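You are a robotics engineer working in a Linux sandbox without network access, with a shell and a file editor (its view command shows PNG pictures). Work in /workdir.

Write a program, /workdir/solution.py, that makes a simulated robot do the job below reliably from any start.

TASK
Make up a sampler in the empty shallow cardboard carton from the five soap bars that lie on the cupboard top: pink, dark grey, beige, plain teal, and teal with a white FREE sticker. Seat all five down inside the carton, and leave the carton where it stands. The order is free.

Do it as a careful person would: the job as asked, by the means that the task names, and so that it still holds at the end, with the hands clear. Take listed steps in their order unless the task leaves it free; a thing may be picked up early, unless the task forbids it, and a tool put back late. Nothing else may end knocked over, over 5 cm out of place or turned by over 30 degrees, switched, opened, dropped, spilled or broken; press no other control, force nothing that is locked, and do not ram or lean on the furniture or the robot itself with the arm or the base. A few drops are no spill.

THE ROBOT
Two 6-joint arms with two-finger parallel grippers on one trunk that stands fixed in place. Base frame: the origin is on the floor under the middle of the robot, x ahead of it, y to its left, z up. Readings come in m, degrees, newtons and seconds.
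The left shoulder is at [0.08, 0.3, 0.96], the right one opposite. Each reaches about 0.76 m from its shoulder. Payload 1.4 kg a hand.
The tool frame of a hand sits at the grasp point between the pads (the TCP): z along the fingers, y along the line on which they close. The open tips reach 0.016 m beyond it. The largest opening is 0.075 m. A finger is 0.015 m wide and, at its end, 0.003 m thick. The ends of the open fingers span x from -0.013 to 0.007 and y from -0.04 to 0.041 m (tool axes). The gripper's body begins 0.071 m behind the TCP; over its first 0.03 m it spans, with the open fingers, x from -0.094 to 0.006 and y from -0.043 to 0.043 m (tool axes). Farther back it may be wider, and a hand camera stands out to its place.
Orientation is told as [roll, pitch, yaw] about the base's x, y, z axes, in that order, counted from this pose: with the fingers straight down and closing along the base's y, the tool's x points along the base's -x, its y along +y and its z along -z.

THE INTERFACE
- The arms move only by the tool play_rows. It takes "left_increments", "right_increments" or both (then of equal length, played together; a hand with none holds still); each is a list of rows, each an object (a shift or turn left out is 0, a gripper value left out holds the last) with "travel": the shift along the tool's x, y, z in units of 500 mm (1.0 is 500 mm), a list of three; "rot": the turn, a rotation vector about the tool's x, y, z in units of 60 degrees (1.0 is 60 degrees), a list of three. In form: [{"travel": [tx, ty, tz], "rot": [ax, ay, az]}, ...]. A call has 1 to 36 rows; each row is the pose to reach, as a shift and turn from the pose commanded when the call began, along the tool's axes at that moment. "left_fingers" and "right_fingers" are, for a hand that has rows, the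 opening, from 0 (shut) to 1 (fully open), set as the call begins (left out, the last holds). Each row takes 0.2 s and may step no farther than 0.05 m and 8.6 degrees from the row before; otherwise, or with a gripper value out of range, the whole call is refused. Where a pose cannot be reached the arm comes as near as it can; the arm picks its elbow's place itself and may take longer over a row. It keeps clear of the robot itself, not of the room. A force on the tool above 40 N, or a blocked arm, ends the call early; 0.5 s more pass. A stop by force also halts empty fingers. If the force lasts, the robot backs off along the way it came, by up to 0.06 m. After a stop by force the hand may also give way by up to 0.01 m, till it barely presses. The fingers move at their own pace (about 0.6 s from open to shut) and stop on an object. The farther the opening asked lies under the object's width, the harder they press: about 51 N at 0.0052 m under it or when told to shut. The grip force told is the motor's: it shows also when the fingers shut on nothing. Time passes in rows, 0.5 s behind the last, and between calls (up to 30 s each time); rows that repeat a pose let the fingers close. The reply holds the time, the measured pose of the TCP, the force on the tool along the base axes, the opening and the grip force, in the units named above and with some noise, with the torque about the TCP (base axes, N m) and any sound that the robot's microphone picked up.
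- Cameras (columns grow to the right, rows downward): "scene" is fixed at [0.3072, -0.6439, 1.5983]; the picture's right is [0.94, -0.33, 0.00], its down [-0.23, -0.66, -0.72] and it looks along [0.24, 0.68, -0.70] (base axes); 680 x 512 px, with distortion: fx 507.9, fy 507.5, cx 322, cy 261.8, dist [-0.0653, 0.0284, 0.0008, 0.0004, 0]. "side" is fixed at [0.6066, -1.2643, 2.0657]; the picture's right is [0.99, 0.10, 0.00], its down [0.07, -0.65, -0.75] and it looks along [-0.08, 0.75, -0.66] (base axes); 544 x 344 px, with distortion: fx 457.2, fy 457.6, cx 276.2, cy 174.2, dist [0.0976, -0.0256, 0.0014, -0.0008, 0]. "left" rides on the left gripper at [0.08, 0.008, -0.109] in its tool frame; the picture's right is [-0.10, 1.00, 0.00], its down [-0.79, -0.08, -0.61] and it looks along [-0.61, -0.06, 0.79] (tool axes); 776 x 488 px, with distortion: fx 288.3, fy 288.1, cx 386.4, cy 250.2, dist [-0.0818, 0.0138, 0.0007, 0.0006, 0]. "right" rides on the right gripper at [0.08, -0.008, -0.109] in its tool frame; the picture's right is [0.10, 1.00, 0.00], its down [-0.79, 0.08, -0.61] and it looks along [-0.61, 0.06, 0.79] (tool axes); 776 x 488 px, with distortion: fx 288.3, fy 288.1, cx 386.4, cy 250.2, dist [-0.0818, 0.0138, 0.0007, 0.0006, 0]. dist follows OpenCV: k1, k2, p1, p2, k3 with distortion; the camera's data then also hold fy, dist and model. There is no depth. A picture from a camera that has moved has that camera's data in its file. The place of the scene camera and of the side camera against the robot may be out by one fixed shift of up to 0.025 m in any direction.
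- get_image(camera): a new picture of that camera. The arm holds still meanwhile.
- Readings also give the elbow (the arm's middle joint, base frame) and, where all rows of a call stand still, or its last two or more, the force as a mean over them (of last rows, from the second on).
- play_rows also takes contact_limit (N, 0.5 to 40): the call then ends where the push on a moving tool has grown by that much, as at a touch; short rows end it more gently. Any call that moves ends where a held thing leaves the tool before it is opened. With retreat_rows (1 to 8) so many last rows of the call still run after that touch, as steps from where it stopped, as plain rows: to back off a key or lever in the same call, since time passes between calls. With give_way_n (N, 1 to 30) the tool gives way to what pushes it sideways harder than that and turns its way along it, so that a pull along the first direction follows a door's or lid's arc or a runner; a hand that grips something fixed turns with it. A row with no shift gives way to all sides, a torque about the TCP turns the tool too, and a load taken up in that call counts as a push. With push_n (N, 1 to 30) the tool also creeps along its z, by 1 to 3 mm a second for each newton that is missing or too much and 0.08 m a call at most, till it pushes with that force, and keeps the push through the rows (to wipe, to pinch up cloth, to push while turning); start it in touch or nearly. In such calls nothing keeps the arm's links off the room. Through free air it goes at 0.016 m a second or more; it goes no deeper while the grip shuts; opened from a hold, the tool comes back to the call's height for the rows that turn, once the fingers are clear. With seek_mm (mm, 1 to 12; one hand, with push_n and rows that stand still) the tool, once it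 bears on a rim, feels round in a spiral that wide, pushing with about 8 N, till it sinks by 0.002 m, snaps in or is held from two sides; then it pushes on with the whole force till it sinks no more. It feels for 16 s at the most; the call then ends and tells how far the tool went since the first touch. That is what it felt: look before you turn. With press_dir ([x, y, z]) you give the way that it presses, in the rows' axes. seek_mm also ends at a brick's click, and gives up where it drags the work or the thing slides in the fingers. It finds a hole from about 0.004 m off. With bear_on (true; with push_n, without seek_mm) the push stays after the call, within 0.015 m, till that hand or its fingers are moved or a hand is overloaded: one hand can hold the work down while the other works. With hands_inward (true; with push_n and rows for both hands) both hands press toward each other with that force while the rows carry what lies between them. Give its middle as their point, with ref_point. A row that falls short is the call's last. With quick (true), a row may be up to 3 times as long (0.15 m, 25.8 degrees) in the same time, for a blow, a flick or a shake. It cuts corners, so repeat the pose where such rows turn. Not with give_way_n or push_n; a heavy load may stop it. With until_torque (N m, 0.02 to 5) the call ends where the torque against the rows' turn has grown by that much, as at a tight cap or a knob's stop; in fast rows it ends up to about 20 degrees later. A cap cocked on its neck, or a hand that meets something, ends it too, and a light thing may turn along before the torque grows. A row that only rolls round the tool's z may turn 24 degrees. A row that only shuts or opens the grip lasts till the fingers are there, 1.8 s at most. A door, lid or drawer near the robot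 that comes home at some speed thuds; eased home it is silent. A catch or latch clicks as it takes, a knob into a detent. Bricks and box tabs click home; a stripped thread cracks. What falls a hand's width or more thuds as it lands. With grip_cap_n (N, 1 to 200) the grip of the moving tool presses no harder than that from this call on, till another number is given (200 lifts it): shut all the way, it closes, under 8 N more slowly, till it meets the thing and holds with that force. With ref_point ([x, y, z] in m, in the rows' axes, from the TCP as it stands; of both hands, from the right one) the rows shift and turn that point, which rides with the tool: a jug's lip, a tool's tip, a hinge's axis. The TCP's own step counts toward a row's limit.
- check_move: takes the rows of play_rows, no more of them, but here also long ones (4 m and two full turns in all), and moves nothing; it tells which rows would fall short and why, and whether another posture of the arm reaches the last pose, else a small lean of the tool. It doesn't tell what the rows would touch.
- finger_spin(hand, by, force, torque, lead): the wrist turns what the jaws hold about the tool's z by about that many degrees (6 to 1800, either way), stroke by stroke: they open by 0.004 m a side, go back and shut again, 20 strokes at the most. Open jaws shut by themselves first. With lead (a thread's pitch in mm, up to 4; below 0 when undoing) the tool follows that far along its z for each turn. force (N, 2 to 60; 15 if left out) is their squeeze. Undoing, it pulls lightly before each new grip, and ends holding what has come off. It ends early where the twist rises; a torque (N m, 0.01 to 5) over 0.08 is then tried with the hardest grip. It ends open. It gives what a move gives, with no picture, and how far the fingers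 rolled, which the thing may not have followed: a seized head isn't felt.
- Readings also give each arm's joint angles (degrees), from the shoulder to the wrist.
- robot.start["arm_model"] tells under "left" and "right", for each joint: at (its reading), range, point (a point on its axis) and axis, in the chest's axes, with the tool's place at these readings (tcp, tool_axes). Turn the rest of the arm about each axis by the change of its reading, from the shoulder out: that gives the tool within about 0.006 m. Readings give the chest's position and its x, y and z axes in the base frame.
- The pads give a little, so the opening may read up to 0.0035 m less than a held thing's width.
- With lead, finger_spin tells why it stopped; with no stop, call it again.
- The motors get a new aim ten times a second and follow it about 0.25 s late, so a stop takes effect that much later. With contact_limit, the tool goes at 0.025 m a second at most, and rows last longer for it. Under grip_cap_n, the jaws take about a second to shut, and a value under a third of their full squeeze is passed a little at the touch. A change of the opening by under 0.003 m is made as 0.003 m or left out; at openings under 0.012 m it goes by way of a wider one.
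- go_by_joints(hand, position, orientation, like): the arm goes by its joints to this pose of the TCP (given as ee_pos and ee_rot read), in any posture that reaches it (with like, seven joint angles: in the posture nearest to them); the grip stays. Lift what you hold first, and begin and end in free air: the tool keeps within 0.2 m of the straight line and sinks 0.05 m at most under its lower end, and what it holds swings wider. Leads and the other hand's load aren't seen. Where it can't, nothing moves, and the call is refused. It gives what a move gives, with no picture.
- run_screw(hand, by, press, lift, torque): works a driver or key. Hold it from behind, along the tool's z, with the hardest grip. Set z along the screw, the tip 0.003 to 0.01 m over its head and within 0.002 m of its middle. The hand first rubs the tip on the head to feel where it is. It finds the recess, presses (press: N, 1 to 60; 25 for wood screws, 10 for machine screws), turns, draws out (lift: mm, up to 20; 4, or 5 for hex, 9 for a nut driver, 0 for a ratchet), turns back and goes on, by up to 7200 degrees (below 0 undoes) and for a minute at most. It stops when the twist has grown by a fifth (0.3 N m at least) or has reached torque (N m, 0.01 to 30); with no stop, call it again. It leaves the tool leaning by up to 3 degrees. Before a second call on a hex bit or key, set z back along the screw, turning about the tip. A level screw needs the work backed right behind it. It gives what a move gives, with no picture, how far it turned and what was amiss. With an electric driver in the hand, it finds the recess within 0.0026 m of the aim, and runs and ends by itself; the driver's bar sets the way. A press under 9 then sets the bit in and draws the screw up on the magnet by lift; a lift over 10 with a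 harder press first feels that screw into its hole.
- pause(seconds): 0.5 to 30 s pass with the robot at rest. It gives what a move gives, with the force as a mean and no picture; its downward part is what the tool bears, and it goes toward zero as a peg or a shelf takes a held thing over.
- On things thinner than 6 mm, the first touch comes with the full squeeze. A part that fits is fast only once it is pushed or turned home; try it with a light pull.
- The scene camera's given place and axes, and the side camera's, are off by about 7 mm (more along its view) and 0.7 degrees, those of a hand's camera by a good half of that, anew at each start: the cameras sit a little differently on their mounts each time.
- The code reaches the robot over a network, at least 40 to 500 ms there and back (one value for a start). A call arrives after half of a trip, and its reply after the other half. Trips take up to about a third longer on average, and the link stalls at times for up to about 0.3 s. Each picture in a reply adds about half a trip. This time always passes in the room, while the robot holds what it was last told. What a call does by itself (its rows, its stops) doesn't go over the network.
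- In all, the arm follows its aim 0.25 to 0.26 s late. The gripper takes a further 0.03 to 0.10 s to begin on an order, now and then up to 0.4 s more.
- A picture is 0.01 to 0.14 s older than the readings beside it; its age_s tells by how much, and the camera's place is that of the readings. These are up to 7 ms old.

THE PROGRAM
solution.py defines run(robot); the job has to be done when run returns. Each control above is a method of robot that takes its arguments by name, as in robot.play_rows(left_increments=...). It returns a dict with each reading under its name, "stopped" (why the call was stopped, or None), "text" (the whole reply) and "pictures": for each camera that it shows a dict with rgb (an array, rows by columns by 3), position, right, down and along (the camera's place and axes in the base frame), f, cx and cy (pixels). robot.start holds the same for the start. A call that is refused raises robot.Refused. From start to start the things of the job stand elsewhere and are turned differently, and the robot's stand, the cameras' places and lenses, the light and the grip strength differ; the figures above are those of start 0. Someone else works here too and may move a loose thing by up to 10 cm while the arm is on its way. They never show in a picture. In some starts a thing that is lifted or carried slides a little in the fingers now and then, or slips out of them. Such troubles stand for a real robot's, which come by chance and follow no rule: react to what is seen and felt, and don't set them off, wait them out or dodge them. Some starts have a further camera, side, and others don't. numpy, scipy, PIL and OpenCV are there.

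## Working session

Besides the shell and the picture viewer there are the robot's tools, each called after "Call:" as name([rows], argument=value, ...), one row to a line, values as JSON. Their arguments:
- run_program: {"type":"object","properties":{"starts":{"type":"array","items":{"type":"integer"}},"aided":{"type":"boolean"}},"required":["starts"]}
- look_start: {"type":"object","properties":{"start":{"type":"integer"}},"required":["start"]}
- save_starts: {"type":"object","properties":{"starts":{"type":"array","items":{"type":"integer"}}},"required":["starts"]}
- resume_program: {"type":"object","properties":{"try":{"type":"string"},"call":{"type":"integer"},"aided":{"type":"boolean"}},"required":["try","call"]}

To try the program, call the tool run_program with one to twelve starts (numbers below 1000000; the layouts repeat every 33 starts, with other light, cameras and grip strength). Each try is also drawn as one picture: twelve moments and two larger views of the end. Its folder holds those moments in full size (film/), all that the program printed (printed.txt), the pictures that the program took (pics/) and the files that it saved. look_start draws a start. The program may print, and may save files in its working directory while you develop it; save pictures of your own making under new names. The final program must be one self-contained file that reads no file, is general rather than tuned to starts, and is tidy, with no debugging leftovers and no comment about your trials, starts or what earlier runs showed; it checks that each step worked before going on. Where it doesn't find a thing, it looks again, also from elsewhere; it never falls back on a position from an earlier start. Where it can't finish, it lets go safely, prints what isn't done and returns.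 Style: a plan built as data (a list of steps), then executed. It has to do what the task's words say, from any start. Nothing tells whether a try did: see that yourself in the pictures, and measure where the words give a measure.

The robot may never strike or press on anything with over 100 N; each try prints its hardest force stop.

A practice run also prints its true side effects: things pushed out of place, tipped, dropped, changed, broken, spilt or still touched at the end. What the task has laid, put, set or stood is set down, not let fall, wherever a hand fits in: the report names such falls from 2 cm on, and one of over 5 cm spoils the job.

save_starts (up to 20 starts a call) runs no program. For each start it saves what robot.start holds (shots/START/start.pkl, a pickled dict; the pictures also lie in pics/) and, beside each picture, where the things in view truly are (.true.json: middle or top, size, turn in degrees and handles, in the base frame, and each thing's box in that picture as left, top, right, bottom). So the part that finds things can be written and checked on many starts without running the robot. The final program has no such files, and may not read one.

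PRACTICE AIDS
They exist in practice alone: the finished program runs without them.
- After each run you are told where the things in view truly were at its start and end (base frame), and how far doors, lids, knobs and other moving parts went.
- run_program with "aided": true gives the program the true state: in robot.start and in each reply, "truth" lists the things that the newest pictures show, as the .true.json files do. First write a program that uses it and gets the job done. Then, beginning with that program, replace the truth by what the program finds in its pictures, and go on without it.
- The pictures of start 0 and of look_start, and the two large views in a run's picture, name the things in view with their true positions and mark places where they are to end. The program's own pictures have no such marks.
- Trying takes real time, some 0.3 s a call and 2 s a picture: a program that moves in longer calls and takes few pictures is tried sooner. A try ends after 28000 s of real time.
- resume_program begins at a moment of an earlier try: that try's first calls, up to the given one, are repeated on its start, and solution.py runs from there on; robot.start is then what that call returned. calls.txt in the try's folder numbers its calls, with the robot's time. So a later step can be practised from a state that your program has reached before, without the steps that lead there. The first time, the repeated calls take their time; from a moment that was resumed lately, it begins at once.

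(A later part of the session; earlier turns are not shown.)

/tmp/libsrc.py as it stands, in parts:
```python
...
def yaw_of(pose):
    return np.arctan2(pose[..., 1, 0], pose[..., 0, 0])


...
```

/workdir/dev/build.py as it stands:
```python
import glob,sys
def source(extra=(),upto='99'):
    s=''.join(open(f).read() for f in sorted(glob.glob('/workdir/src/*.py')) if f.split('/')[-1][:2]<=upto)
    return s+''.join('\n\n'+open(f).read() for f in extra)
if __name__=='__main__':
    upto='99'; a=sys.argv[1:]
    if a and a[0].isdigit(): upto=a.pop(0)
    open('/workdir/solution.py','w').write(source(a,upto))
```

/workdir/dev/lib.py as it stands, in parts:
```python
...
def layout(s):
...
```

```bash
cd /workdir; cat src/20_vision.py
```

```text
# ------------------------------------------------------------------------------------ vision

# The open gripper's outline as its own camera sees it (left hand, tool frame, mm).
OUTLINE = (
    [(6.9, -39.2, 10.8), (6.9, -44.5, -16.1), (7.0, -60.9, -54.8), (7.1, -60.9, -62.4)],
    [(5.9, -60.8, -63.3), (-41.5, -61.3, -62.8)],
    [(5.6, -37.5, 13.6), (-1.2, -37.6, 15.8), (-9.6, -37.5, 12.4), (-48.6, -37.6, -44.0)],
    [(-0.6, -19.2, -71.1), (-1.3, 1.0, -70.8)],
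    [(7.0, 2.5, -74.4), (6.9, 2.2, -67.7)],
    [(7.5, 4.6, -65.3), (7.2, 26.4, -65.1)],
    [(5.8, 37.5, 13.1), (-1.0, 37.5, 16.0), (-11.3, 37.3, 10.1), (-40.3, 37.7, -32.2)],
    [(7.0, 39.4, 10.6), (7.4, 44.3, -16.7), (6.8, 59.2, -51.0), (6.4, 59.7, -71.1)])
# One finger in slices from tip to root: tool z, least tool x, thickness.
FINGER = np.array([[0.016, -0.003, 0.003], [0.012, -0.011, 0.003], [-0.016, -0.030, 0.0075],
                   [-0.044, -0.050, 0.019], [-0.055, -0.090, 0.0235], [-0.071, -0.094, 0.0235]])
FINGER_EDGE = 0.007                           # greatest tool x of a finger

# The wrapper's print (bar frame, mm): white shapes, the brand's letters, the sticker.
WHITE = (
    [(-28.3, 20.4), (-18.1, 20.4), (-13.5, 15.5), (-15.9, 13.8), (-18.2, 15.6), (-18.2, 5.3),
     (-27.9, 5.3), (-27.9, 15.5), (-30.0, 13.7), (-32.4, 15.5)],
    [(-5.4, 19.9), (8.0, 19.8), (8.7, 5.1), (-4.9, 5.0)],
    [(19.8, 20.0), (24.2, 20.0), (24.2, 11.3), (29.0, 9.1), (28.0, 5.8), (20.0, 8.7)],
    [(-57, -11.8), (57, -12.0), (57, -22.3), (-57, -22.3)])
BRAND = (
    [(-25, -1.9), (-27.6, -0.7), (-30.2, -2.2), (-24.8, -5.8), (-27.4, -7.3), (-30.5, -6)],
    [(-22, -0.8), (-22, -6), (-19.1, -7.4), (-16.1, -6), (-16.1, -0.8)],
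    [(-12.9, -0.8), (-8.7, -1), (-6.9, -4.2), (-8.7, -7.2), (-12.9, -7.3), (-12.9, -0.8)],
    [(-4.1, -0.9), (0, -1.1), (1.9, -4.2), (0, -7.2), (-4.1, -7.4), (-4.1, -0.9)],
    [(4.9, -0.9), (4.9, -7.4), (9.9, -7.5)],
    [(15.1, -0.9), (17.9, -2.1), (17.9, -6.3), (15.1, -7.6), (12.3, -6.2), (12.3, -2.1), (15.1, -0.9)],
    [(20.7, -1), (23, -7.4), (25.5, -1.3), (28, -7.5), (30.4, -1.1)])
LABEL_Z, LABEL_HALF = 0.010, np.array([0.045, 0.025])
# Tint of each wrapper against its white: log(red / green), log(green / blue).
TINTS = {"pink": (0.36, -0.18), "dark grey": (-0.08, -0.12), "beige": (0.08, 0.32), "teal": (-0.7, 0.03)}

# How a held bar may shift between the pads (turn, shift in its own frame), and where to seek it then.
HOLD_SPREAD = np.array([0.02, 0.1, 0.02, 0.01, 0.001, 0.004])
SLIDES = rigid([(0, turn, 0) for turn in (0, 0.2, -0.2, 0, 0, 0)],
               [(0, 0, 0)] * 3 + [(0.012, 0, 0), (-0.012, 0, 0), (0, 0, -0.01)])

CELL = 0.0025                                 # top view of the work area
PLAN_ORIGIN, PLAN_SHAPE = np.array([0.2, -0.7]), (320, 560)
PLAN = (lattice(*map(np.arange, PLAN_SHAPE)) * CELL + PLAN_ORIGIN).reshape(PLAN_SHAPE + (2,))

# What a picture says about a pose: its normal equations there, and how well it matched.
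Fit = namedtuple("Fit", "pose hessian gradient quality name")


def blur(image, across, down=None):
    return cv2.GaussianBlur(image, (0, 0), sigmaX=across, sigmaY=down or across)


def sample(image, uv):
    uv = np.float32(uv)
    return cv2.remap(image, uv[..., 0], uv[..., 1], cv2.INTER_LINEAR)


@functools.lru_cache(maxsize=100)
def label_image(blur_x, blur_y):
    """Layers of the print at 0.5 mm a pixel: white shapes, brand, sticker, the sort's own word."""
    def layer(shapes=(), strokes=(), box=None):
        image = np.zeros((257, 481), np.uint8)
        if box:
            shapes = [[box[:2], (box[2], box[1]), box[2:], (box[0], box[3])]]
        shapes, strokes = ([np.int32((np.array(p) + (60, 32)) * 64) for p in group] for group in (shapes, strokes))
        cv2.fillPoly(image, shapes, 1, shift=4)
        cv2.polylines(image, strokes, False, 1, 6, shift=4)
        return np.float32(image[::2, ::2])

    white = layer(WHITE)
    small_print = (0.7 * layer(box=(-43.6, -20.1, -31.2, -13.7)) + 0.3 * layer(box=(-5.4, -18.6, 23.7, -15.6))
                   + 0.5 * layer(box=(29.4, -18.8, 43.7, -15.0)))
    sticker = np.maximum(white, layer(box=(-0.4, 2.7, 36.0, 18.5))) - white - 0.9 * layer(box=(7, 5.2, 28.5, 16))
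    layers = [white - small_print, layer(strokes=BRAND), sticker, layer(box=(-31.2, -20.2, -12.1, -13.8))]
    return blur(np.dstack(layers), blur_x, blur_y)


def label_at(xy, blur_xy):
    return sample(label_image(*np.maximum(np.round(blur_xy / 0.00025), 1) / 2), (xy + (0.060, 0.032)) / 0.0005)


def finger_points(width):
    """Corner points of the slices of both fingers, shaped (2, slices, 4, 3)."""
    one = np.array([[(x, width / 2 + y, z) for x in (back, FINGER_EDGE) for y in (0, thick)]
                    for z, back, thick in FINGER])
    return np.array([one, one * (1, -1, 1)])


def along_edges(edges, spacing):
    """Points and unit tangents along straight edges."""
    points, tangents = [], []
    for a, b in edges:
        length = np.linalg.norm(b - a)
        count = max(2, int(length / spacing))
        points.append(a + np.outer((np.arange(count) + 0.5) / count, b - a))
        tangents.append(np.tile((b - a) / length, (count, 1)))
    return np.vstack(points), np.vstack(tangents)


def descend(measure, pose, scales, spread=(0.06, 0.012)):
    """Gauss-Newton on a pose from coarse to fine, loosely held to where it began."""
    prior, begin, fit = np.diag(np.repeat(spread, 3) ** -2.0), inv(pose), None
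    for scale in scales:
        fit = measure(pose, scale)
        if fit is None:
            break
        pose = pose @ screw(-np.linalg.solve(fit.hessian + prior, fit.gradient + prior @ unscrew(begin @ pose)))
    return fit


class View:
    """One picture of a hand camera."""

    def __init__(self, arm, picture, width):
        self.arm, self.width, self.rgb = arm, width, picture["rgb"]
        self.joints = arm.invert(camera_pose(picture) @ inv(arm.mount))
        self.focal = np.array([picture["f"], picture.get("fy", picture["f"])])
        self.centre = np.array([picture["cx"], picture["cy"]]) - 0.5
        self.lens = picture.get("dist", [0] * 5)
        self.wobble, self.sightings, self.pose = np.eye(4), [], None
        self.locate()

    def locate(self):
        self.pose = self.arm.camera(self.joints) @ self.wobble

    def pixels(self, points):
        """Where points of the camera's frame show in the picture."""
        k1, k2, p1, p2, k3 = self.lens
        x, y = np.moveaxis(points[..., :2] / np.maximum(points[..., 2:], 1e-3), -1, 0)
        r = np.minimum(x * x + y * y, 6)
        gain = 1 + r * (k1 + r * (k2 + r * k3))
        bent = np.stack([x * gain + 2 * p1 * x * y + p2 * (r + 2 * x * x),
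                         y * gain + 2 * p2 * x * y + p1 * (r + 2 * y * y)], -1)
        return np.clip(bent * self.focal + self.centre, -9999, 9999)

    def project(self, points, pose=np.eye(4)):
        return self.pixels(put(inv(self.pose) @ pose, points))


class Reader:
    """Finds bars and the carton in one view."""

    def __init__(self, view):
        self.view = view
        colour = np.float32(view.rgb)
        self.white, self.soft = colour.min(2) - 0.4 * colour.max(2), blur(colour, 0.7)
        self.tint = -np.diff(np.log(blur(colour, 1.0) + 10), axis=2)
        rows, columns = self.white.shape
        fingers = view.pixels(put(inv(view.arm.mount @ view.arm.seat), finger_points(view.width)))
        hand = np.zeros((rows, columns), np.uint8)
        body = np.vstack([fingers[:, -1].reshape(-1, 2), [(columns / 3, rows), (columns / 1.5, rows)]])
        for part in (*fingers, body):
            cv2.fillConvexPoly(hand, cv2.convexHull(np.int32(part.reshape(-1, 2))), 1)
        self.tint -= np.median(self.tint[hand > 0], axis=0)           # the gripper is neutral grey
        self.free = np.float32(cv2.dilate(hand, np.ones((11, 11), np.uint8)) == 0)

    def visible(self, points, solids):
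        """Which points (base frame) are in the picture and behind neither hand nor solids."""
        clear = sample(self.free, self.view.project(points)) > 0.99
        for pose, half in solids:
            eye = put(inv(pose), self.view.pose[None, :3, 3])[0]
            ray = put(inv(pose), points) - eye + 1e-9
            near, far = (-half - eye) / ray, (half - eye) / ray
            enter, leave = np.minimum(near, far).max(-1), np.maximum(near, far).min(-1)
            clear &= (enter > leave) | (enter > 1) | (leave < 0)
        return clear

    def from_above(self, image, z, steepness=0.35):
        """The image laid out on the plane at height z, and where that is worth anything."""
        points = np.dstack([PLAN, np.full(PLAN_SHAPE, z)])
        uv, eye = self.view.project(points), self.view.pose[:3, 3]
        steep = eye[2] - z > steepness * np.linalg.norm(points - eye, axis=2)
        return sample(image, uv), steep & (sample(self.free, uv) > 0.99)

    def label_seeds(self):
        """Poses at which the top view looks like a label, best first."""
        plan, valid = self.from_above(self.white, TOP + 0.022)
        weight = np.float32(valid)
        plan = (blur(plan * weight, 0.8) / (blur(weight, 0.8) + 1e-3)
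                - blur(plan * weight, 4) / (blur(weight, 4) + 1e-3)) * weight
        left, top, width, height = cv2.boundingRect(np.uint8(valid))
        if min(width, height) < 20:
            return []
        plan = plan[top:top + height, left:left + width]
        offsets = lattice(*[np.arange(-20, 21) * CELL] * 2).reshape(41, 41, 2)
        yaws, scores = np.radians(np.arange(0, 360, 10)), []
        for yaw in yaws:
            xy = offsets @ flat(0, 0, 0, yaw)[:2, :2]
            window = np.float32((abs(xy) < LABEL_HALF - 0.002).all(2))
            pattern = (label_at(xy, np.full(2, 0.0025)) - label_at(xy, np.full(2, 0.01)))[..., 0] * window
            energy = cv2.filter2D(plan**2, -1, window) + 4 * window.sum()
            scores.append(cv2.filter2D(plan, -1, pattern / np.linalg.norm(pattern)) / np.sqrt(energy))
        best, which = np.max(scores, 0), np.argmax(scores, 0)
        peaks = np.argwhere((best == cv2.dilate(best, np.ones((9, 9)))) & (best > 0.42))
        peaks = sorted(map(tuple, peaks), key=lambda at: -best[at])[:10]
        return [flat(*PLAN[top + at[0], left + at[1]], TOP + BAR[2], yaws[which[at]]) for at in peaks]

    def fit_bar(self, pose, solids):
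        fit = descend(lambda at, scale: self.match_label(at, scale / 1000, solids), pose,
                      (5, 5, 4, 3, 3, 2, 2, 1, 1, 0.5, 0.5, 0.5))
        return fit if fit and fit.quality > 0.8 else None

    def fit_held(self, grip):
        """The tool in the frame of the bar that it holds, given what it was; None if that does not show."""
        tool = self.view.pose @ inv(self.view.arm.mount @ self.view.arm.seat)
        for slide in SLIDES:
            fit = self.fit_bar(tool @ inv(grip) @ slide, [])
            if fit:
                prior, off = np.diag(HOLD_SPREAD**-2), unscrew(grip @ inv(tool) @ fit.pose)
                step = np.linalg.solve(fit.hessian / 4 + prior, fit.gradient / 4 + prior @ off)
                return inv(fit.pose @ screw(-step)) @ tool
        return None

    def match_label(self, pose, smooth, solids):
        """Compare the picture with the print of a bar at this pose."""
        eye = (inv(pose) @ self.view.pose)[:3, 3]
        cross = self.view.project(np.array([[0, 0, LABEL_Z], [1e-3, 0, LABEL_Z], [0, 1e-3, LABEL_Z]]), pose)
        footprint = 1e-3 * np.linalg.norm(np.linalg.pinv(cross[1:] - cross[0]), axis=0)
        if eye[2] < LABEL_Z + 0.01 or not 1e-4 < footprint.max() < 0.005:
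            return None
        step = np.clip(max(footprint.min(), smooth / 2), 0.0006, 0.002)
        xs, ys = (np.arange(-int(h / step), int(h / step) + 1) * step for h in LABEL_HALF)
        points = lattice(xs, ys, [LABEL_Z]).reshape(len(xs), len(ys), 3)
        seen = self.visible(put(pose, points), solids)
        if seen.mean() < 0.4:
            return None
        uv, layers = self.view.project(points, pose), label_at(points[..., :2], footprint)
        white, printed = sample(self.white, uv), seen & (layers[..., 0] > 0.6)
        if printed.any():
            glare = np.float32(white > 1.2 * np.percentile(white[printed], 40) + 5)
            seen &= blur(glare, 0.003 / step) < 0.08 + 30 * smooth**1.2
        if seen.mean() < 0.35:
            return None
        weight = np.float32(seen)[..., None]
        stack = np.dstack([white, layers, weight]) * weight
        fine, coarse = (blur(stack, s / step) for s in (smooth, smooth + 0.009))
        stack = fine[..., :5] / (fine[..., 5:] + 1e-3) - coarse[..., :5] / (coarse[..., 5:] + 1e-3)
        shown, basis, trust = stack[seen][:, 0], stack[seen][:, 1:], 1.0
        for _ in range(3):
            solver = np.linalg.solve((basis.T * trust) @ basis + np.eye(4) * 0.05, basis.T * trust)
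            gains = solver @ shown
            misfit = shown - basis @ gains
            noise = max(1.48 * np.median(abs(misfit)), 0.04 * abs(gains[0]), 0.4)
            trust = 1 / (1 + (misfit / (2.4 * noise)) ** 2)
        if gains[0] < 3:
            return None
        slope = np.dstack(np.gradient(stack @ np.r_[1, gains] / 2, step))[seen]
        rays = points[seen] - eye
        slope = np.c_[slope, -(slope * rays[:, :2]).sum(1) / rays[:, 2]]
        change = np.c_[np.cross(points[seen], slope), slope]
        change -= basis @ (solver @ change)
        weighted = change.T * trust * step**2 / (16 * np.prod(np.hypot(footprint, smooth)) + 2e-5) / noise**2
        return Fit(pose, weighted @ change, weighted @ misfit, np.corrcoef(shown, basis @ gains)[0, 1],
                   self.name_bar(sample(self.tint, uv)[seen], layers[seen], gains))

    @staticmethod
    def name_bar(tint, layers, gains):
        """Which bar this is; just "teal" where the sticker's place is hidden."""
        body = np.median(tint[abs(layers).sum(1) < 0.3], axis=0) if (abs(layers).sum(1) < 0.3).any() else 0
        name = min(TINTS, key=lambda n: min(np.linalg.norm(body - np.multiply(TINTS[n], k)) for k in (0.5, 1)))
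        if name == "teal" and (abs(layers[:, 2]) > 0.2).mean() > 0.03:
            return "stickered teal" if gains[2] > 0.35 * gains[0] else "plain teal"
        return name

    def carton_votes(self):
        """Top view: above zero under cardboard, below zero on anything else, zero if unseen."""
        red, yellow = np.moveaxis(self.tint, 2, 0)
        card = np.where((red > 0.1) & (yellow > 0), np.clip((yellow - 0.19) / 0.12, 0, 1) - 0.4, -0.1)
        low, high = (self.from_above(card, z, 0.25) for z in (TOP, RIM))
        return np.minimum(low[0], high[0]) * (low[1] & high[1])

    def fit_carton(self, pose, solids):
        def measure(at, reach):
            eye = (inv(at) @ self.view.pose)[:3, 3]
            ends = corners(CARTON)
            outline = [(a, b) for a, b in itertools.combinations(ends, 2)
                       if (a != b).sum() == 1 and ((np.sign(a) * eye > CARTON) & (a == b)).sum() == 1]
            points, tangents = along_edges(outline, 0.005)
            seen = self.visible(put(at, points)[None], solids)[0]
            return match_edges(self.view, self.soft, at, points[seen], tangents[seen], reach,
                               self.tint[..., 1], self.free) if seen.sum() > 25 else None

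        fit = descend(measure, pose, (14, 12, 8, 8, 5, 4, 3, 3, 3))
        return fit._replace(name="carton") if fit and fit.quality > 0.65 else None


def edge_frames(view, pose, points, tangents):
    """Pixels of edge points, their normals in the picture, and how the pixels move with the points."""
    uv = view.project(points, pose)
    moves = np.stack([(view.project(points + axis * 1e-4, pose) - uv) / 1e-4 for axis in np.eye(3)], -1)
    normals = np.einsum("nij,nj->ni", moves, tangents)[:, ::-1] * (1, -1)
    return uv, normals / (np.linalg.norm(normals, axis=1, keepdims=True) + 1e-9), moves


def match_edges(view, image, pose, points, tangents, reach, inner=None, free=None):
    """Compare model edges with the nearest strong edges; inner is an image that is higher inside."""
    uv, normals, moves = edge_frames(view, pose, points, tangents)
    normals *= np.sign(np.einsum("ni,nij,nj->n", normals, moves, points))[:, None]
    steps = np.arange(-reach - 3, reach + 3.1, 0.5)
    lines = uv[:, None] + steps[:, None] * normals[:, None]
    profile, steps = sample(image, lines), steps[6:-6]
    strength = np.linalg.norm(profile[:, 5:-7] - profile[:, 7:-5], axis=2)
    drop, usable = np.ones_like(strength), np.ones(len(uv), bool)
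    if inner is not None:
        drop, usable = sample(inner, lines), sample(free, lines).min(1) > 0.99
        drop = np.clip(drop[:, :-12] - drop[:, 12:], 0, 0.3)
    rows = np.arange(len(uv))
    peak = np.clip((strength * drop * np.exp(-0.5 * (steps / reach) ** 2)).argmax(1), 1, len(steps) - 2)
    before, at, after = (strength[rows, peak + k] for k in (-1, 0, 1))
    offset = steps[peak] + 0.5 * np.clip(0.5 * (before - after) / np.minimum(before - 2 * at + after, -1e-6), -1, 1)
    found = usable & (drop[rows, peak] > 0.12)
    if found.sum() < 20:
        return None
    slope, noise = np.einsum("ni,nij->nj", normals, moves), max(0.5, reach / 4)
    change = np.c_[np.cross(points, slope), slope]
    weighted = change.T * found * 0.4 / (noise**2 + (offset / 2) ** 2)
    return Fit(pose, weighted @ change, -weighted @ offset, (found & (abs(offset) < 1.5)).sum() / usable.sum(), None)


def fit_gripper(views):
    """Where the open gripper sits in its camera's frame, from the mean of several views."""
    view, arm = views[0], views[0].arm
    image = blur(np.mean([v.rgb for v in views], axis=0, dtype=np.float32), 0.8)
    lines = [np.array(line) * (1, arm.side, 1) / 1000 for line in OUTLINE]
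    points, tangents = along_edges([edge for line in lines for edge in zip(line, line[1:])], 0.002)
    pose = view.pose @ inv(arm.mount)
    normals = edge_frames(view, pose, points, tangents)[1][::3]
    shifts = lattice(*[np.linspace(-0.015, 0.015, 25)] * 3)
    uv = view.project(points[::3] + shifts[:, None], pose)
    strength = np.linalg.norm(sample(image, uv + 2 * normals) - sample(image, uv - 2 * normals), axis=2)
    pose = pose @ rigid(shift=shifts[np.minimum(strength, 20).mean(1).argmax()])
    fit = descend(lambda at, reach: match_edges(view, image, at, points, tangents, reach),
                  pose, (5, 4, 3, 2, 2), (0.008, 0.004))
    return fit._replace(pose=inv(view.pose) @ fit.pose) if fit and fit.quality > 0.7 else None


def find_carton(votes):
    """The pose at which the carton's footprint gathers most votes, or None."""
    offsets = lattice(*[np.arange(-62, 63) * CELL] * 2).reshape(125, 125, 2)
    best, pose = 0.02, None
    for yaw in np.radians(np.arange(0, 180, 4)):
        window = np.float32((abs(offsets @ flat(0, 0, 0, yaw)[:2, :2]) < CARTON[:2]).all(2))
        score = cv2.filter2D(np.float32(votes), -1, window / window.sum(), borderType=cv2.BORDER_CONSTANT)
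        at = np.unravel_index(score.argmax(), PLAN_SHAPE)
        if score[at] > best:
            best, pose = score[at], flat(*PLAN[at], TOP + CARTON[2], yaw)
    return pose


class Clutter:
    """Whatever else stands on the top: all within the wood's outline that has not the wood's tint."""

    def __init__(self, views, things, ground):
        def square(cells):
            return np.ones((cells, cells), np.uint8)

        points = np.dstack([PLAN, np.full(PLAN_SHAPE, TOP)])
        solids = [(pose, half_of(name) + 0.008) for name, pose in things.items()]
        plans, valid = [], []
        for reader in map(Reader, views):
            plan, worth = reader.from_above(reader.tint, TOP, 0.25)
            plans.append(plan)
            valid.append(worth & reader.visible(points, solids))
        plans, valid = np.array(plans), np.array(valid)
        wood = np.median(plans[valid & self.filled((ground[..., ::-1] - PLAN_ORIGIN[::-1]) / CELL)], axis=0)
        votes = (valid * np.sign(np.linalg.norm(plans - wood, axis=3) - 0.14)).sum(0)
        bare = cv2.findNonZero(cv2.morphologyEx(np.uint8(votes < 0), cv2.MORPH_OPEN, square(15)))
        top = cv2.erode(np.uint8(self.filled(bare)), square(21)) > 0 if bare is not None else False
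        sheen = (abs(put(inv(things["carton"]), points)[..., :2]) < CARTON[:2] + 0.04).all(2)
        taken = cv2.morphologyEx(np.uint8((votes > 0) & top & ~sheen), cv2.MORPH_OPEN, square(7))
        self.distances = (cv2.distanceTransform(1 - taken, cv2.DIST_L2, 5) - 1) * CELL

    @staticmethod
    def filled(cells):
        return cv2.fillConvexPoly(np.zeros(PLAN_SHAPE, np.uint8), cv2.convexHull(np.int32(cells)), 1) > 0

    def distance(self, points):
        cells = np.clip(np.int32((points[..., :2] - PLAN_ORIGIN) / CELL + 0.5), 0, np.subtract(PLAN_SHAPE, 1))
        return self.distances[cells[..., 0], cells[..., 1]]
```

```bash
cd /workdir; cat src/30_world.py; cat dev/logx.py dev/lib.py dev/t10.py dev/snaps.py; ls dev runs
```

```text
# ------------------------------------------------------------------------------------- world

WOBBLE = np.repeat([0.003, 0.0008], 3)        # what the arm model leaves unexplained in one view
SURE = 0.92                                   # quality from which one fit is believed by itself
DOUBT = np.repeat([0.2, 0.03], 3)             # how wrong the first guess of a pose may be


class Stay:
    """A thing for as long as it lies in one place."""

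    def __init__(self, name, pose, sighted=False):
        self.name, self.pose, self.first, self.sighted = name, pose, pose, sighted


class Sighting:
    """A fit as a whitened measurement of a pose in the camera's frame."""

    def __init__(self, stay, seen, fit):
        values, vectors = np.linalg.eigh(fit.hessian)
        values = np.sqrt(np.maximum(values, 1e-6))
        self.stay, self.seen, self.unseen = stay, seen, inv(seen)
        self.root, self.rest = (vectors * values).T, vectors.T @ fit.gradient / values

    def misfit(self, pose):
        return self.root @ unscrew(self.unseen @ pose) + self.rest

    def surprise(self, view):
        """By how many standard deviations this differs from what was known before."""
        pose = inv(view.pose) @ self.stay.pose
        slack = self.root @ np.c_[adjoint(inv(pose)) * 1.5 * WOBBLE, np.diag(np.repeat([0.015, 0.001], 3))]
        misfit = self.misfit(pose)
        return np.sqrt(misfit @ np.linalg.solve(np.eye(6) + slack @ slack.T, misfit))


class World:
    """What is known of the things and of the arms' errors, fitted to all views together."""

    def __init__(self, arms):
        self.arms, self.views, self.stays, self.grippers = arms, [], {}, {}
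        self.ground, self.clutter = np.zeros((0, 1, 2), np.float32), {}

    def poses(self):
        return {name: stay.pose for name, stay in self.stays.items()}

    def flattened(self):
        """The poses of all things, with those that lie nearly flat laid exactly so."""
        rests = {name: self.resting(stay)[0] for name, stay in self.stays.items()}
        return self.clutter | {name: rests[name] if pose[2, 2] > 0.995 and gap(pose, rests[name]) < 0.006 else pose
                               for name, pose in self.poses().items()}

    def note_ground(self):
        """Widen the part of the top that is known to bear things."""
        feet = [put(pose, corners(half_of(name)))[:, None, :2]
                for name, pose in self.poses().items() if name == "carton" or abs(pose[2, 3] - TOP - BAR[2]) < 0.004]
        self.ground = cv2.convexHull(np.float32(np.concatenate([self.ground, *feet])))

    def solids(self, but=()):
        return [box for name, stay in self.stays.items() if name not in but for box in solids_of(name, stay.pose)]

    def resting(self, stay):
        """The nearest pose in which the thing would lie flat on something, and how surely it does."""
        x, y, z = stay.pose[:3, 3]
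        levels, spread = [TOP + half_of(stay.name)[2]], 1.0
        if stay.name != "carton" and "carton" in self.stays and in_carton(self.stays["carton"].pose, stay.pose):
            levels, spread = FLOOR + BAR[2] * np.array([1, 3]), 4.0
        level = min(levels, key=lambda height: abs(height - z))
        return flat(x, y, level, yaw_of(stay.pose)), np.array([0.006, 0.006, 1, 1, 1, 0.0004]) * spread

    def solve(self, tolerances=(4, 4, 4)):
        """Robust least squares over the arms' errors, each view's wobble and each thing's pose."""
        stays = list({id(s.stay): s.stay for view in self.views for s in view.sightings}.values())
        sizes = [(arm, 18) for arm in self.arms] + [(item, 6) for item in self.views + stays]
        ends = np.cumsum([size for _, size in sizes])
        place = {item: np.arange(end - size, end) for (item, size), end in zip(sizes, ends)}
        for tolerance in tolerances:
            hessian, gradient = np.eye(ends[-1]), np.zeros(ends[-1])

            def add(index, change, misfit, scale=np.inf):
                weighted = change.T / (1 + misfit @ misfit / scale**2)
                hessian[np.ix_(index, index)] += weighted @ change
                gradient[index] += weighted @ misfit

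            for arm in self.arms:
                pivot = rigid(shift=arm.foot)
                errors = np.r_[unscrew(inv(pivot) @ arm.base @ pivot), arm.zeros, unscrew(arm.seat)]
                add(place[arm], np.diag(1 / arm.SPREAD), errors / arm.SPREAD)
                if arm in self.grippers:
                    own, mount = self.grippers[arm], arm.mount @ arm.seat
                    add(place[arm][12:], -own.root @ adjoint(mount), own.misfit(inv(mount)))
            for view in self.views:
                arm = view.arm
                add(place[view], np.diag(1 / WOBBLE), unscrew(view.wobble) / WOBBLE)
                frames = [adjoint(arm.base @ frame) for frame in arm.frames(view.joints + arm.zeros)[:6]]
                moves = np.column_stack([frames[0], *[f[:, :3] @ axis for f, axis in zip(frames, arm.AXES)],
                                         adjoint(view.pose), adjoint(view.pose)])
                for sighting in view.sightings:
                    pose = sighting.stay.pose
                    add(np.r_[place[arm], place[view], place[sighting.stay]],
                        sighting.root @ np.c_[-adjoint(inv(pose)) @ moves, np.eye(6)],
                        sighting.misfit(inv(view.pose) @ pose), tolerance)
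            for stay in stays:
                rest, spread = self.resting(stay)
                add(place[stay], np.diag(1 / spread), unscrew(inv(rest) @ stay.pose) / spread, tolerance)
                add(place[stay], np.diag(1 / DOUBT), unscrew(inv(stay.first) @ stay.pose) / DOUBT)
            step = -np.linalg.solve(hessian, gradient)
            for arm in self.arms:
                base, zeros, seat = step[place[arm]].reshape(3, 6)
                pivot = rigid(shift=arm.foot)
                arm.base = arm.base @ pivot @ screw(base) @ inv(pivot)
                arm.zeros, arm.seat = arm.zeros + zeros, arm.seat @ screw(seat)
            for view in self.views:
                view.wobble = view.wobble @ screw(step[place[view]])
                view.locate()
            for stay in stays:
                stay.pose = stay.pose @ screw(step[place[stay]])

    def read(self, reader, search, hiding=()):
        """Fits of the things in one view: where they are expected, and with search wherever else."""
        fits = [(reader.fit_carton if name == "carton" else reader.fit_bar)(stay.pose, [*self.solids([name]), *hiding])
                for name, stay in self.stays.items()]
        fits = [fit for fit in fits if fit]
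        for seed in reader.label_seeds() if search else ():
            if not any(overlap(seed, fit.pose) for fit in fits if fit.name != "carton" and fit.quality > SURE):
                fits += filter(None, [reader.fit_bar(seed, self.solids(but=NAMES))])
        return [fit for fit in fits if fit.name == "carton" or not any(
            other.name != "carton" and other.quality > fit.quality and overlap(fit.pose, other.pose) for other in fits)]

    def packed(self):
        """The bars in the carton, in its frame."""
        carton = self.poses().get("carton")
        return {name: inv(carton) @ pose for name, pose in self.poses().items()
                if name != "carton" and carton is not None and in_carton(carton, pose)}

    def observe(self, reader, search=False, hiding=()):
        """Take in one more view and tell what it shows; a thing that has moved begins a new stay."""
        view, carton, packed = reader.view, self.stays["carton"], self.packed()
        expected, strays = {}, {}
        for fit in self.read(reader, search, hiding):
            there = [name for name, stay in self.stays.items()
                     if alike(name, stay.pose, fit, 0.014 if stay.sighted or fit.name not in name else 0.07)]
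            if there:
                expected[there[0]] = fit
            elif fit.name == "carton" or fit.quality > SURE and fit.name in NAMES:
                strays[fit.name] = fit
        fits = {**strays, **expected}
        for name, fit in fits.items():
            sighting = Sighting(self.stays.get(name), inv(view.pose) @ fit.pose, fit)
            if not (sighting.stay and sighting.stay.sighted) or sighting.surprise(view) > 5:
                sighting.stay = self.stays[name] = Stay(name, fit.pose, sighted=True)
            view.sightings.append(sighting)
        self.views.append(view)
        self.solve()
        if self.stays["carton"] is not carton:
            self.stays.update({name: Stay(name, self.stays["carton"].pose @ pose)
                               for name, pose in packed.items() if name not in fits})
        return set(fits)

    def seen_from(self, view):
        """The things as the view's arm has to take them just there, its unexplained error included."""
        error = view.arm.camera(view.joints) @ inv(view.pose)
        return {name: error @ pose for name, pose in self.flattened().items()}

    def regroup(self, seen, before):
        """Make things of pairs (view, fit): one of those that agree, named by most of them."""
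        groups, self.stays = [], {}
        for view, fit in sorted(seen, key=lambda pair: -pair[1].quality):
            group = next((g for g in groups if alike(g[0][1].name, g[0][1].pose, fit, 0.035)), None)
            groups.append([(view, fit)]) if group is None else group.append((view, fit))
        for group in sorted(groups, key=lambda g: -sum(fit.quality**12 for _, fit in g)):
            best = group[0][1]
            votes = {name: sum((fit.name == name) + 0.1 * (fit.name.split()[-1] in name) for _, fit in group)
                     + 3 * (name in before and alike(name, before[name], best, 0.014))
                     for name in (*NAMES, "carton") if name not in self.stays}
            name = max(votes, key=votes.get, default=None)
            clash = any(overlap(best.pose, pose) and abs(best.pose[2, 3] - pose[2, 3]) < 0.014
                        for other, pose in self.poses().items() if "carton" not in (name, other))
            if votes.get(name) and not clash and (len(group) > 1 or best.quality > SURE):
                self.stays[name] = Stay(name, best.pose, sighted=True)
                for view, fit in group:
                    view.sightings.append(Sighting(self.stays[name], inv(view.pose) @ fit.pose, fit))

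    def survey(self, views):
        """Take in views of a still scene afresh, going over them again as the arms become better known."""
        before, packed = self.poses(), self.packed()
        self.views += [view for view in views if view not in self.views]
        for arm in self.arms:
            fit = arm not in self.grippers and fit_gripper([view for view in views if view.arm is arm])
            if fit:
                self.grippers[arm] = Sighting(None, fit.pose, fit)
                arm.seat = inv(fit.pose @ arm.mount)
        for search in (True, True, False):
            for view in views:
                view.sightings = []
                view.locate()
            self.regroup([(view, fit) for view in views for fit in self.read(Reader(view), search)], before)
            self.solve((1000, 300, 100, 30, 10, 4, 4))
            if search and "carton" not in self.stays:
                pose = find_carton(np.mean([Reader(view).carton_votes() for view in views], axis=0))
                if pose is not None:
                    turned = (pose[:3, 0] @ before.get("carton", pose)[:3, 0]) < 0
                    self.stays["carton"] = Stay("carton", pose @ rigid(turned * np.pi * UP))
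        if "carton" in self.stays:
            for name, pose in packed.items():
                self.stays.setdefault(name, Stay(name, self.stays["carton"].pose @ pose))
            self.note_ground()
            self.clutter = {Clutter(views, self.poses(), self.ground): rigid(shift=(TOP + CARTON[2]) * UP)}


def alike(name, pose, fit, within):
    """Whether a fit may be of the thing that lies at this pose."""
    distance, angle = apart(pose, fit.pose)
    return (name == "carton") == (fit.name == "carton") and distance < within and angle < 0.5


def overlap(pose, other):
    """Whether of two bars lying so one would hide the other's label."""
    return np.linalg.norm(pose[:2, 3] - other[:2, 3]) < 0.04


def in_carton(carton, pose):
    return (abs((inv(carton) @ pose)[:2, 3]) < CARTON[:2]).all()
import time,pickle
np.set_printoptions(precision=1,suppress=True,linewidth=220)
LOG=open('log.txt','w'); T0=time.time(); NCALL=[0]
def say(*a): print(*a,file=LOG,flush=True)
SNAP=open('snaps.pkl','wb'); NPIC=[0]
def snap(kind,**k): pickle.dump(dict(kind=kind,call=NCALL[0],pic=NPIC[0],**k),SNAP); SNAP.flush()
def sh(n): return 't' if n=='plain teal' else n[0]
def pp(p): return '(%.0f,%.0f,%.0f|%.0f%s)'%(*(p[:3,3]*1000),np.degrees(yaw_of(p)),'' if p[2,2]>.999 else ' tilt%.0f'%np.degrees(np.arccos(p[2,2])))
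GN=[(l,o) for l in (0,14,26,37,46) for o in (0,18,35)]
def show(st):
    g=st.goal; how=GN[[x is st.how for x in GRIPS].index(True)] if st.action=='carry' else ((st.how.spot[:2]*1000).astype(int).tolist(),(st.how.travel[:2]*1000).astype(int).tolist())
    lev=level_of(np.eye(4),g)
    return f"{st.action[0]}:{st.name[:3]}:{st.arm.name[0].upper()}{how}>{'T' if lev is None else lev}({g[0,3]*1000:.0f},{g[1,3]*1000:.0f},{np.degrees(yaw_of(g))%180:.0f})".replace(' ','')
def wrap(cls,name):
    def deco(f):
        orig=getattr(cls,name); setattr(cls,name,lambda s,*a,**k:f(orig,s,*a,**k))
    return deco
class Spy:
    def __init__(s,r): s.r=r; s.start=r.start; s.Refused=r.Refused
    def play_rows(s,**k): NCALL[0]+=1; return s.r.play_rows(**k)
    def get_image(s,**k):
        NCALL[0]+=1; NPIC[0]+=1; r=s.r.get_image(**k); snap('truth',truth=r.get('truth')); return r
@wrap(Planner,'plan')
def _(o,s):
    t=time.time(); snap('plan',things={n:p for n,p in s.things.items() if isinstance(n,str)},arms=[vars(a) for a in s.arms],ground=s.ground); p=o(s); say('PLAN #%d %.0fs'%(NCALL[0],time.time()-t),' '.join(map(show,p)),'LEFT' if s.bars(None) else ''); return p
@wrap(World,'survey')
def _(o,s,V):
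    t=time.time(); b=s.poses(); o(s,V); snap('survey',before=b,after=s.poses(),arms=[dict(vars(a)) for a in s.arms],poses=[v.pose for v in V],clutter=[np.float16(c.distances) for c in s.clutter]); say('SURVEY #%d %.0fs'%(NCALL[0],time.time()-t),' '.join(''.join(sh(x.stay.name) for x in v.sightings) or '-' for v in V),' '.join(sh(n)+pp(p) for n,p in s.poses().items()))
@wrap(Sighting,'surprise')
def _(o,s,v):
    r=o(s,v); s.sur=r; return r
@wrap(Reader,'fit_held')
def _(o,s,g):
    r=o(s,g); d=None if r is None else unscrew(g@inv(r)); Reader.note=' held None' if r is None else ' held %s %s'%(np.degrees(d[:3]),d[3:]*1000); return r
@wrap(Job,'look')
def _(o,s,arm,search=False):
    before={n:(x.pose,x.sighted) for n,x in s.world.stays.items()}; a0=dict(vars(arm)); g0=s.grip
    Reader.note=''; r=o(s,arm,search); v=s.world.views[-1]
    snap('look',before=before,after=s.world.poses(),arm=a0,grip=g0,width=v.width,search=search,shown=r,pose=v.pose)
    say('  look #%d'%NCALL[0],' '.join(sh(x.stay.name)+('%.1f'%x.sur if hasattr(x,'sur') else '+') for x in v.sightings),'wob %.1f'%np.linalg.norm(unscrew(v.wobble)/WOBBLE)+Reader.note); return r
@wrap(Job,'do')
def _(o,s,st):
    say('STEP #%d t=%.0f'%(NCALL[0],time.time()-T0),show(st))
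    try: r=o(s,st)
    except Trouble as e: say('  TROUBLE #%d'%NCALL[0],type(e).__name__,str(e)[:110],'w %.4f'%s.drive.width(st.arm)); raise
    P=s.world.poses(); say('  done',r,pp(inv(P['carton'])@P[st.name]),'carton',pp(P['carton'])); return r
@wrap(Job,'down')
def _(o,s,arm,opt,shares):
    s.drive.errs=[]
    try: o(s,arm,opt,shares)
    finally: say('  down #%d cost %.1f lean %.0f slack %.2f'%(NCALL[0],opt.cost,np.degrees(np.arccos(-opt.tool[2,2])),arm.slack(opt.tool)),' '.join(s.drive.errs),'F',np.array(s.drive.reply[arm.name+'_force'])); s.drive.errs=[]
@wrap(Job,'up')
def _(o,s,arm,opt):
    pre=s.drive.errs; s.drive.errs=[]; w=s.drive.width(arm)
    try: o(s,arm,opt)
    finally: say('  up w %.4f'%w,' '.join(s.drive.errs),'| stroke '+' '.join(pre) if w<.01 else '')
Driver.errs=[]
@wrap(Driver,'line')
def _(o,s,arm,pose,*a):
    o(s,arm,pose,*a); e=(s.tool(arm)[:3,3]-pose[:3,3])*1000; s.errs=s.errs+['%.0f,%.0f,%.0f'%tuple(np.round(e)+0)]
_run=run
def run(robot):
    try: _run(Spy(robot))
    except Exception:
        import traceback; say(traceback.format_exc()); raise
    say('END #%d t=%.0f'%(NCALL[0],time.time()-T0))
import build
open('/tmp/libsrc.py','w').write(build.source())
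exec(compile(build.source(),'/tmp/libsrc.py','exec'))
import pickle,time,sys
np.set_printoptions(precision=2,suppress=True,linewidth=200)
def truth_poses(tr):
    bars=[t for t in tr if t['name']=='soap bar']; k=dict(zip(NAMES[:4],bars))
    for t in tr:
        if t['name']=='soap carton': k['carton']=t
        if t['name']=='stickered soap bar': k['stickered teal']=t
    return {n:flat(*t['centre'][:2],TOP+(CARTON if n=='carton' else BAR)[2],np.radians(t['yaw'])) for n,t in k.items()}
def perr(a,b):
    return np.r_[(a[:3,3]-b[:3,3])*1000,(np.degrees(yaw_of(a)-yaw_of(b))+90)%180-90]
import json,glob
def layout(s):
    out={}
    for f in sorted(glob.glob(f'/workdir/shots/{s}/pics/*.true.json'),key=lambda f:'scene' not in f):
        for t in json.load(open(f))['things']: out[(t['name'],tuple(t['centre']))]=t
    T=list(out.values()); bars=[t for t in T if t['name']=='soap bar']
    right=[t for t in bars if t['centre'][1]<0]; left=sorted([t for t in bars if t['centre'][1]>0],key=lambda t:t['centre'][0])
    k={'dark grey':right[0]}; k.update(zip(('pink','beige','plain teal'),left))
    for t in T:
        if t['name']=='soap carton': k['carton']=t
        if t['name']=='stickered soap bar': k['stickered teal']=t
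    return {n:flat(*t['centre'][:2],TOP+(CARTON if n=='carton' else BAR)[2],np.radians(t['yaw'])) for n,t in k.items()}
ST0=pickle.load(open('/workdir/shots/0/start.pkl','rb'))
def ideal(): return [Arm(h,ST0) for h in('left','right')]

def others_of(s):
    out={}
    for f in glob.glob(f'/workdir/shots/{s}/pics/*.true.json'):
        for t in json.load(open(f))['things']: out[t['name']]=t
    return np.array(out['kitchen scale']['centre'][:2])
def fake_clutter(c):
    taken=(abs(PLAN-c)<(.115,.09)).all(2)|(abs(PLAN-c-(.202,.16))<(.02,.033)).all(2)
    k=Clutter.__new__(Clutter); k.distances=(cv2.distanceTransform(np.uint8(~taken),cv2.DIST_L2,5)-1)*CELL
    return {k:rigid(shift=(TOP+CARTON[2])*UP)}
from lib import *
GN=[(l,o) for l in (0,14,26,37,46) for o in (0,18,35)]
def show(st):
    g=st.goal; how=GN[[x is st.how for x in GRIPS].index(True)] if st.action=='carry' else ((st.how.spot[:2]*1000).astype(int).tolist(),(st.how.travel[:2]*1000).astype(int).tolist())
    lev=level_of(np.eye(4),g)
    return f"{st.action[0]}:{st.name[:3]}:{st.arm.name[0].upper()}{how}>{'T' if lev is None else lev}({g[0,3]*1000:.0f},{g[1,3]*1000:.0f},{np.degrees(yaw_of(g))%180:.0f})".replace(' ','')
def plan_for(T,c):
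    w=World(ideal()); w.stays={n:Stay(n,p) for n,p in T.items()}; w.note_ground(); w.clutter=fake_clutter(c); P=Planner(w,[]); t=time.time(); plan=P.plan()
    return P,plan,time.time()-t
if __name__=='__main__':
  for s in map(int,sys.argv[1:]):
    P,plan,t=plan_for(layout(s),others_of(s)); print(s,'%.0fs'%t,'LEFT %s'%P.bars(None) if P.bars(None) else 'ok',' '.join(map(show,plan)),flush=True)
from t_view import *
def snaps(run):
    out=[]
    with open(f'/workdir/runs/{run}/snaps.pkl','rb') as f:
        while True:
            try: out.append(pickle.load(f))
            except EOFError: return out
def tr(S,name='soap carton'):
    last=None
    for s in S:
        if s['kind']=='truth' and s['truth']:
            for t in s['truth']:
                if t['name']==name:
                    cur=(*t['centre'],t['yaw'])
                    if cur!=last: print('#%d'%s['call'],cur,end='; ')
                    last=cur
    print()
def pic(run,k):
    fs=[f for f in sorted(glob.glob(f'/workdir/runs/{run}/pics/*.png'),key=lambda f:int(f.split('/')[-1].split('_')[0])) if not f.split('/')[-1].startswith('000')]
    f=fs[k-1]; p=json.load(open(f[:-4]+'.json')); p['rgb']=cv2.imread(f)[:,:,::-1].copy(); return p
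def arm_of(d):
    a=Arm.__new__(Arm); a.__dict__.update(d); return a
def look_view(run,s):
    v=View(arm_of(s['arm']),pic(run,s['pic']),s['width']); return v
def show_looks(run,calls,cols=3,w=520,key='after'):
    S=snaps(run); ims=[]
    for c in calls:
        s=[x for x in S if x['kind']=='look' and x['call']==c][0]; v=look_view(run,s); v.pose=s['pose']
        im=overlay(v,s['after']) if key else overlay(v,{}); cv2.putText(im,str(c),(5,30),0,1,(255,255,0),2); ims.append(im)
    montage(ims,'/workdir/view/a.png',min(cols,len(ims)),w)
if __name__=='__main__':
    if len(sys.argv)>2: show_looks(sys.argv[1],list(map(int,sys.argv[2:])))
    else: tr(snaps(sys.argv[1]))
dev:
ana0.py
ana1.py
ana2.py
ana3.py
base.py
build.py
cache
cal.pkl
cam.py
chk.py
devfit.py
kin.py
labels.pkl
lib.py
logx.py
mont.py
outl.py
outl0.pkl
outl1.pkl
outl2.py
probe1.py
probe2.py
probe3.py
pts.pkl
snaps.py
t10.py
t11.py
t12.py
t2.py
t3.py
t4.py
t5.py
t6.py
t7.py
t8.py
t9.py
t_survey.py
t_view.py
truecam.pkl
truth.py
vis0.py
vp.py
x1.py
x2.py
x3.py
x4.py
x5.py
x6.py
xbase.py

runs:
002_start0
003_start0
004_start12
004_start14
004_start7
004_start8
005_start0
006_start0
007_start0
007_start13
007_start14
008_start2
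009_start0
009_start2
010_start0
011_start1
011_start10
011_start16
011_start17
011_start19
011_start3
011_start5
011_start7
012_start1
013_start1
014_start1
015_start1
016_start1
016_start3
016_start4
016_start5
016_start6
016_start7
```

```bash
cd /workdir/dev; cat > /tmp/a.py <<'E'
from lib import *
for s in range(20):
    T=layout(s); c=T['carton']
    print(s,'carton (%.0f,%.0f|%.0f)'%(*c[:2,3]*1000,np.degrees(yaw_of(c))),' '.join('%s(%.0f,%.0f|%.0f)'%(n[:2],*p[:2,3]*1000,np.degrees(yaw_of(p))) for n,p in T.items() if n!='carton'))
E
PYTHONPATH=. python3 /tmp/a.py; cut -c1-260 ../runs/016_start3/log.txt | head -70
```

```text
SURVEY #30 60s tcpb tcp tcpb tc tcpb tcpdsb tcpds cds cds tc tcd cpb t(663,196,871|-78) c(627,-24,890|10) p(532,178,870|-30) d(452,-351,871|-107) s(443,-225,870|-172) b(548,290,871|5)
PLAN #30 44s c:pin:L(46,0)>0(-53,-7,90) s:pin:L([-30,-5],[51,9])>0(-1,-7,90) s:pin:L([-30,-5],[68,12])>0(70,-7,90) s:pin:R([-30,-5],[19,3])>0(89,-7,90) c:bei:L(46,18)>0(12,-7,90) c:dar:R(26,35)>0(-64,0,90) c:sti:R(37,35)>1(38,-17,0) s:pla:L([23,35],[-63,-13])>
STEP #30 t=139 c:pin:L(46,0)>0(-53,-7,90)
  look #34 t2.1 b1.7 p1.5 wob 2.0
  look #37 t1.9 c1.3 p1.7 wob 1.5
  down #40 cost 0.0 lean 46 slack 0.99 0,-2,-1 1,0,1 -1,0,0 F [ 0.4 -0.1  1.5]
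  up w 0.0605 -9,2,-25 -1,1,1 
  look #46 c4.2 wob 2.4 held None
  look #50 c5.1 s1.8 wob 1.2 held None
  look #52 c0.5 s2.1 wob 1.4 held None
  look #56 c2.5 wob 1.5 held None
  down #62 cost 0.3 lean 47 slack 0.28 0,0,0 1,-1,6 -1,-1,6 2,-3,8 0,-1,-1 1,0,-1 F [-0.7  0.9  0.4]
  up w 0.0666 0,0,-11 0,-2,5 
  look #67 c4.0 s1.8 p+ wob 2.9
  done False (-55,-12,-13|-90) carton (621,-29,890|11)
PLAN #67 32s s:pin:L([-30,-5],[53,10])>0(-1,-12,90) s:pin:L([-29,-5],[68,13])>0(69,-12,90) s:pin:R([-30,-5],[19,3])>0(89,-12,90) c:bei:L(46,18)>0(18,-7,90) c:dar:R(26,0)>0(-58,7,90) c:sti:R(46,0)>1(57,-8,0) s:pla:L([23,35],[-63,-13])>T(29,203,112) c:pla:L(46,0
STEP #67 t=231 s:pin:L([-30,-5],[53,10])>0(-1,-12,90)
  look #69 t1.0 c2.9 d1.6 s1.5 p1.2 wob 1.4
  down #78 cost 2.0 lean 46 slack 0.61 2,-1,1 0,0,-3 0,1,0 0,0,5 1,0,3 0,-1,2 F [-1.3  1.3  1.5]
  up w 0.0000 -1,4,-19 0,1,0 1,-1,14 | stroke -3,-5,1 1,-1,-1 0,0,-1
  look #87 t0.8 c3.1 d1.1 s1.6 p+ wob 1.1
  done False (-6,-14,-16|-89) carton (624,-25,890|10)
PLAN #87 19s s:pin:L([-30,-5],[74,13])>0(69,-14,90) s:pin:R([-30,-4],[19,3])>0(89,-14,90) c:bei:L(46,18)>0(18,-7,90) c:dar:R(26,0)>0(-58,0,90) c:sti:R(46,0)>1(57,-8,180) s:pla:L([23,35],[-63,-13])>T(24,199,112) c:pla:L(46,0)>1(-62,0,105) 
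STEP #87 t=279 s:pin:L([-30,-5],[74,13])>0(69,-14,90)
  look #89 t0.9 c2.7 d1.0 s1.2 p0.3 wob 0.9
  down #98 cost 1.7 lean 50 slack 0.74 1,0,2 1,-1,0 0,0,0 1,0,2 0,0,-3 0,0,-2 F [ 0.8 -0.5  0.5]
  up w 0.0000 0,2,-18 1,0,5 0,1,-3 | stroke -5,-3,-1 1,-1,0 0,0,1 1,0,1
  look #108 c3.2 p+ wob 3.6
  done False (59,1,-16|-65) carton (625,-25,890|10)
PLAN #108 10s c:bei:L(46,0)>0(-53,-7,90) c:dar:R(37,0)>1(-57,-17,0) c:sti:R(0,0)>T(-207,-160,90) c:sti:L(46,35)>1(53,0,105) LEFT
STEP #108 t=318 c:bei:L(46,0)>0(-53,-7,90)
  look #111 c2.7 b2.6 wob 4.1
  look #115 t2.7 c2.2 wob 3.1
  look #118 t2.2 c2.3 b1.8 wob 2.8
  look #122 t1.1 c1.3 wob 1.1
  down #125 cost 0.0 lean 46 slack 0.96 -1,1,-4 1,0,5 0,0,-1 F [-1.4  0.3  1.9]
  up w 0.0605 -11,1,-25 0,-1,3 
  look #131 c3.1 s1.7 wob 3.8 held None
  look #135 c2.6 wob 2.8 held None
  down #140 cost 0.3 lean 47 slack 0.21 -2,-1,3 2,-1,3 -1,0,-3 -1,1,-1 1,0,0 F [-6.9  3.9 -1.6]
  up w 0.0666 5,-3,-10 -2,1,0 
  look #145 c1.7 s1.5 p1.7 b+ wob 2.6
  done True (-52,-10,-16|-90) carton (627,-25,890|10)
STEP #145 t=365 c:dar:R(37,0)>1(-57,-17,0)
  look #149 c0.5 d1.5 s2.4 wob 0.6
  look #152 c2.3 d1.3 s1.8 wob 1.7
  down #155 cost 0.0 lean 37 slack 0.37 0,1,1 1,0,2 1,0,0 F [-0.2  0.1  1.7]
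  up w 0.0605 -4,1,-14 -1,0,0 
  look #161 c1.8 wob 2.1 held [0.1 0.2 0. ] [ 0.  -0.1 -0.5]
  look #165 c1.9 wob 2.1 held None
  down #170 cost 0.0 lean 37 slack 0.47 -1,1,-4 0,1,1 0,0,1 1,0,1 1,0,0 F [ 7.3  4.7 -0.8]
  up w 0.0666 1,0,6 1,1,10 
  look #175 t1.6 c1.0 p1.5 d+ wob 1.9
  done True (-58,-16,7|-180) carton (627,-25,890|10)
STEP #175 t=404 c:sti:R(0,0)>T(-207,-160,90)
  look #177 c1.2 s1.8 wob 2.6
  look #181 t1.9 c1.0 s2.5 wob 1.9
  down #186 cost 0.0 lean 0 slack 0.32 0,0,2 0,0,3 1,0,6 -1,0,-3 -1,0,-2 F [-3.1 -0.5 -0.6]
  up w 0.0606 -1,0,-11 1,0,-1 
  look #192 c1.9 wob 1.2 held [-0.2 -3.   0.8] [ 0.9 -0.2  0.3]
  look #196 c2.0 wob 1.3 held [-0.1 -0.3  0.2] [ 0.1 -0.1 -0.1]
  down #200 cost 0.1 lean 2 slack 0.39 1,0,1 1,0,0 0,0,0 0,0,0 F [ 1.6 -0.8  0.7]
  up w 0.0666 -1,0,-11 -1,0,2 
  look #205 c1.6 s+ wob 0.9
  done True (-207,-161,-20|89) carton (627,-25,890|10)
STEP #205 t=442 c:sti:L(46,35)>1(53,0,105)
  look #209 c1.3 s1.6 wob 1.4
  look #212 c1.4 s0.8 wob 1.2
  down #217 cost 0.4 lean 46 slack 0.31 0,1,-3 1,-2,8 0,0,-2 0,1,-2 0,-1,0 F [-3.   4.3 -0.6]
  up w 0.0606 -2,3,-25 -2,4,3 Traceback (most recent call last):
  File "/tmp/a.py", line 1, in <module>
    from lib import *
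  File "/workdir/dev/lib.py", line 3, in <module>
    exec(compile(build.source(),'/tmp/libsrc.py','exec'))
    ~~~~^^^^^^^^^^^^^^^^^^^^^^^^^^^^^^^^^^^^^^^^^^^^^^^^^
  File "/tmp/libsrc.py", line 13, in <module>
    import cv2
ModuleNotFoundError: No module named 'cv2'
```

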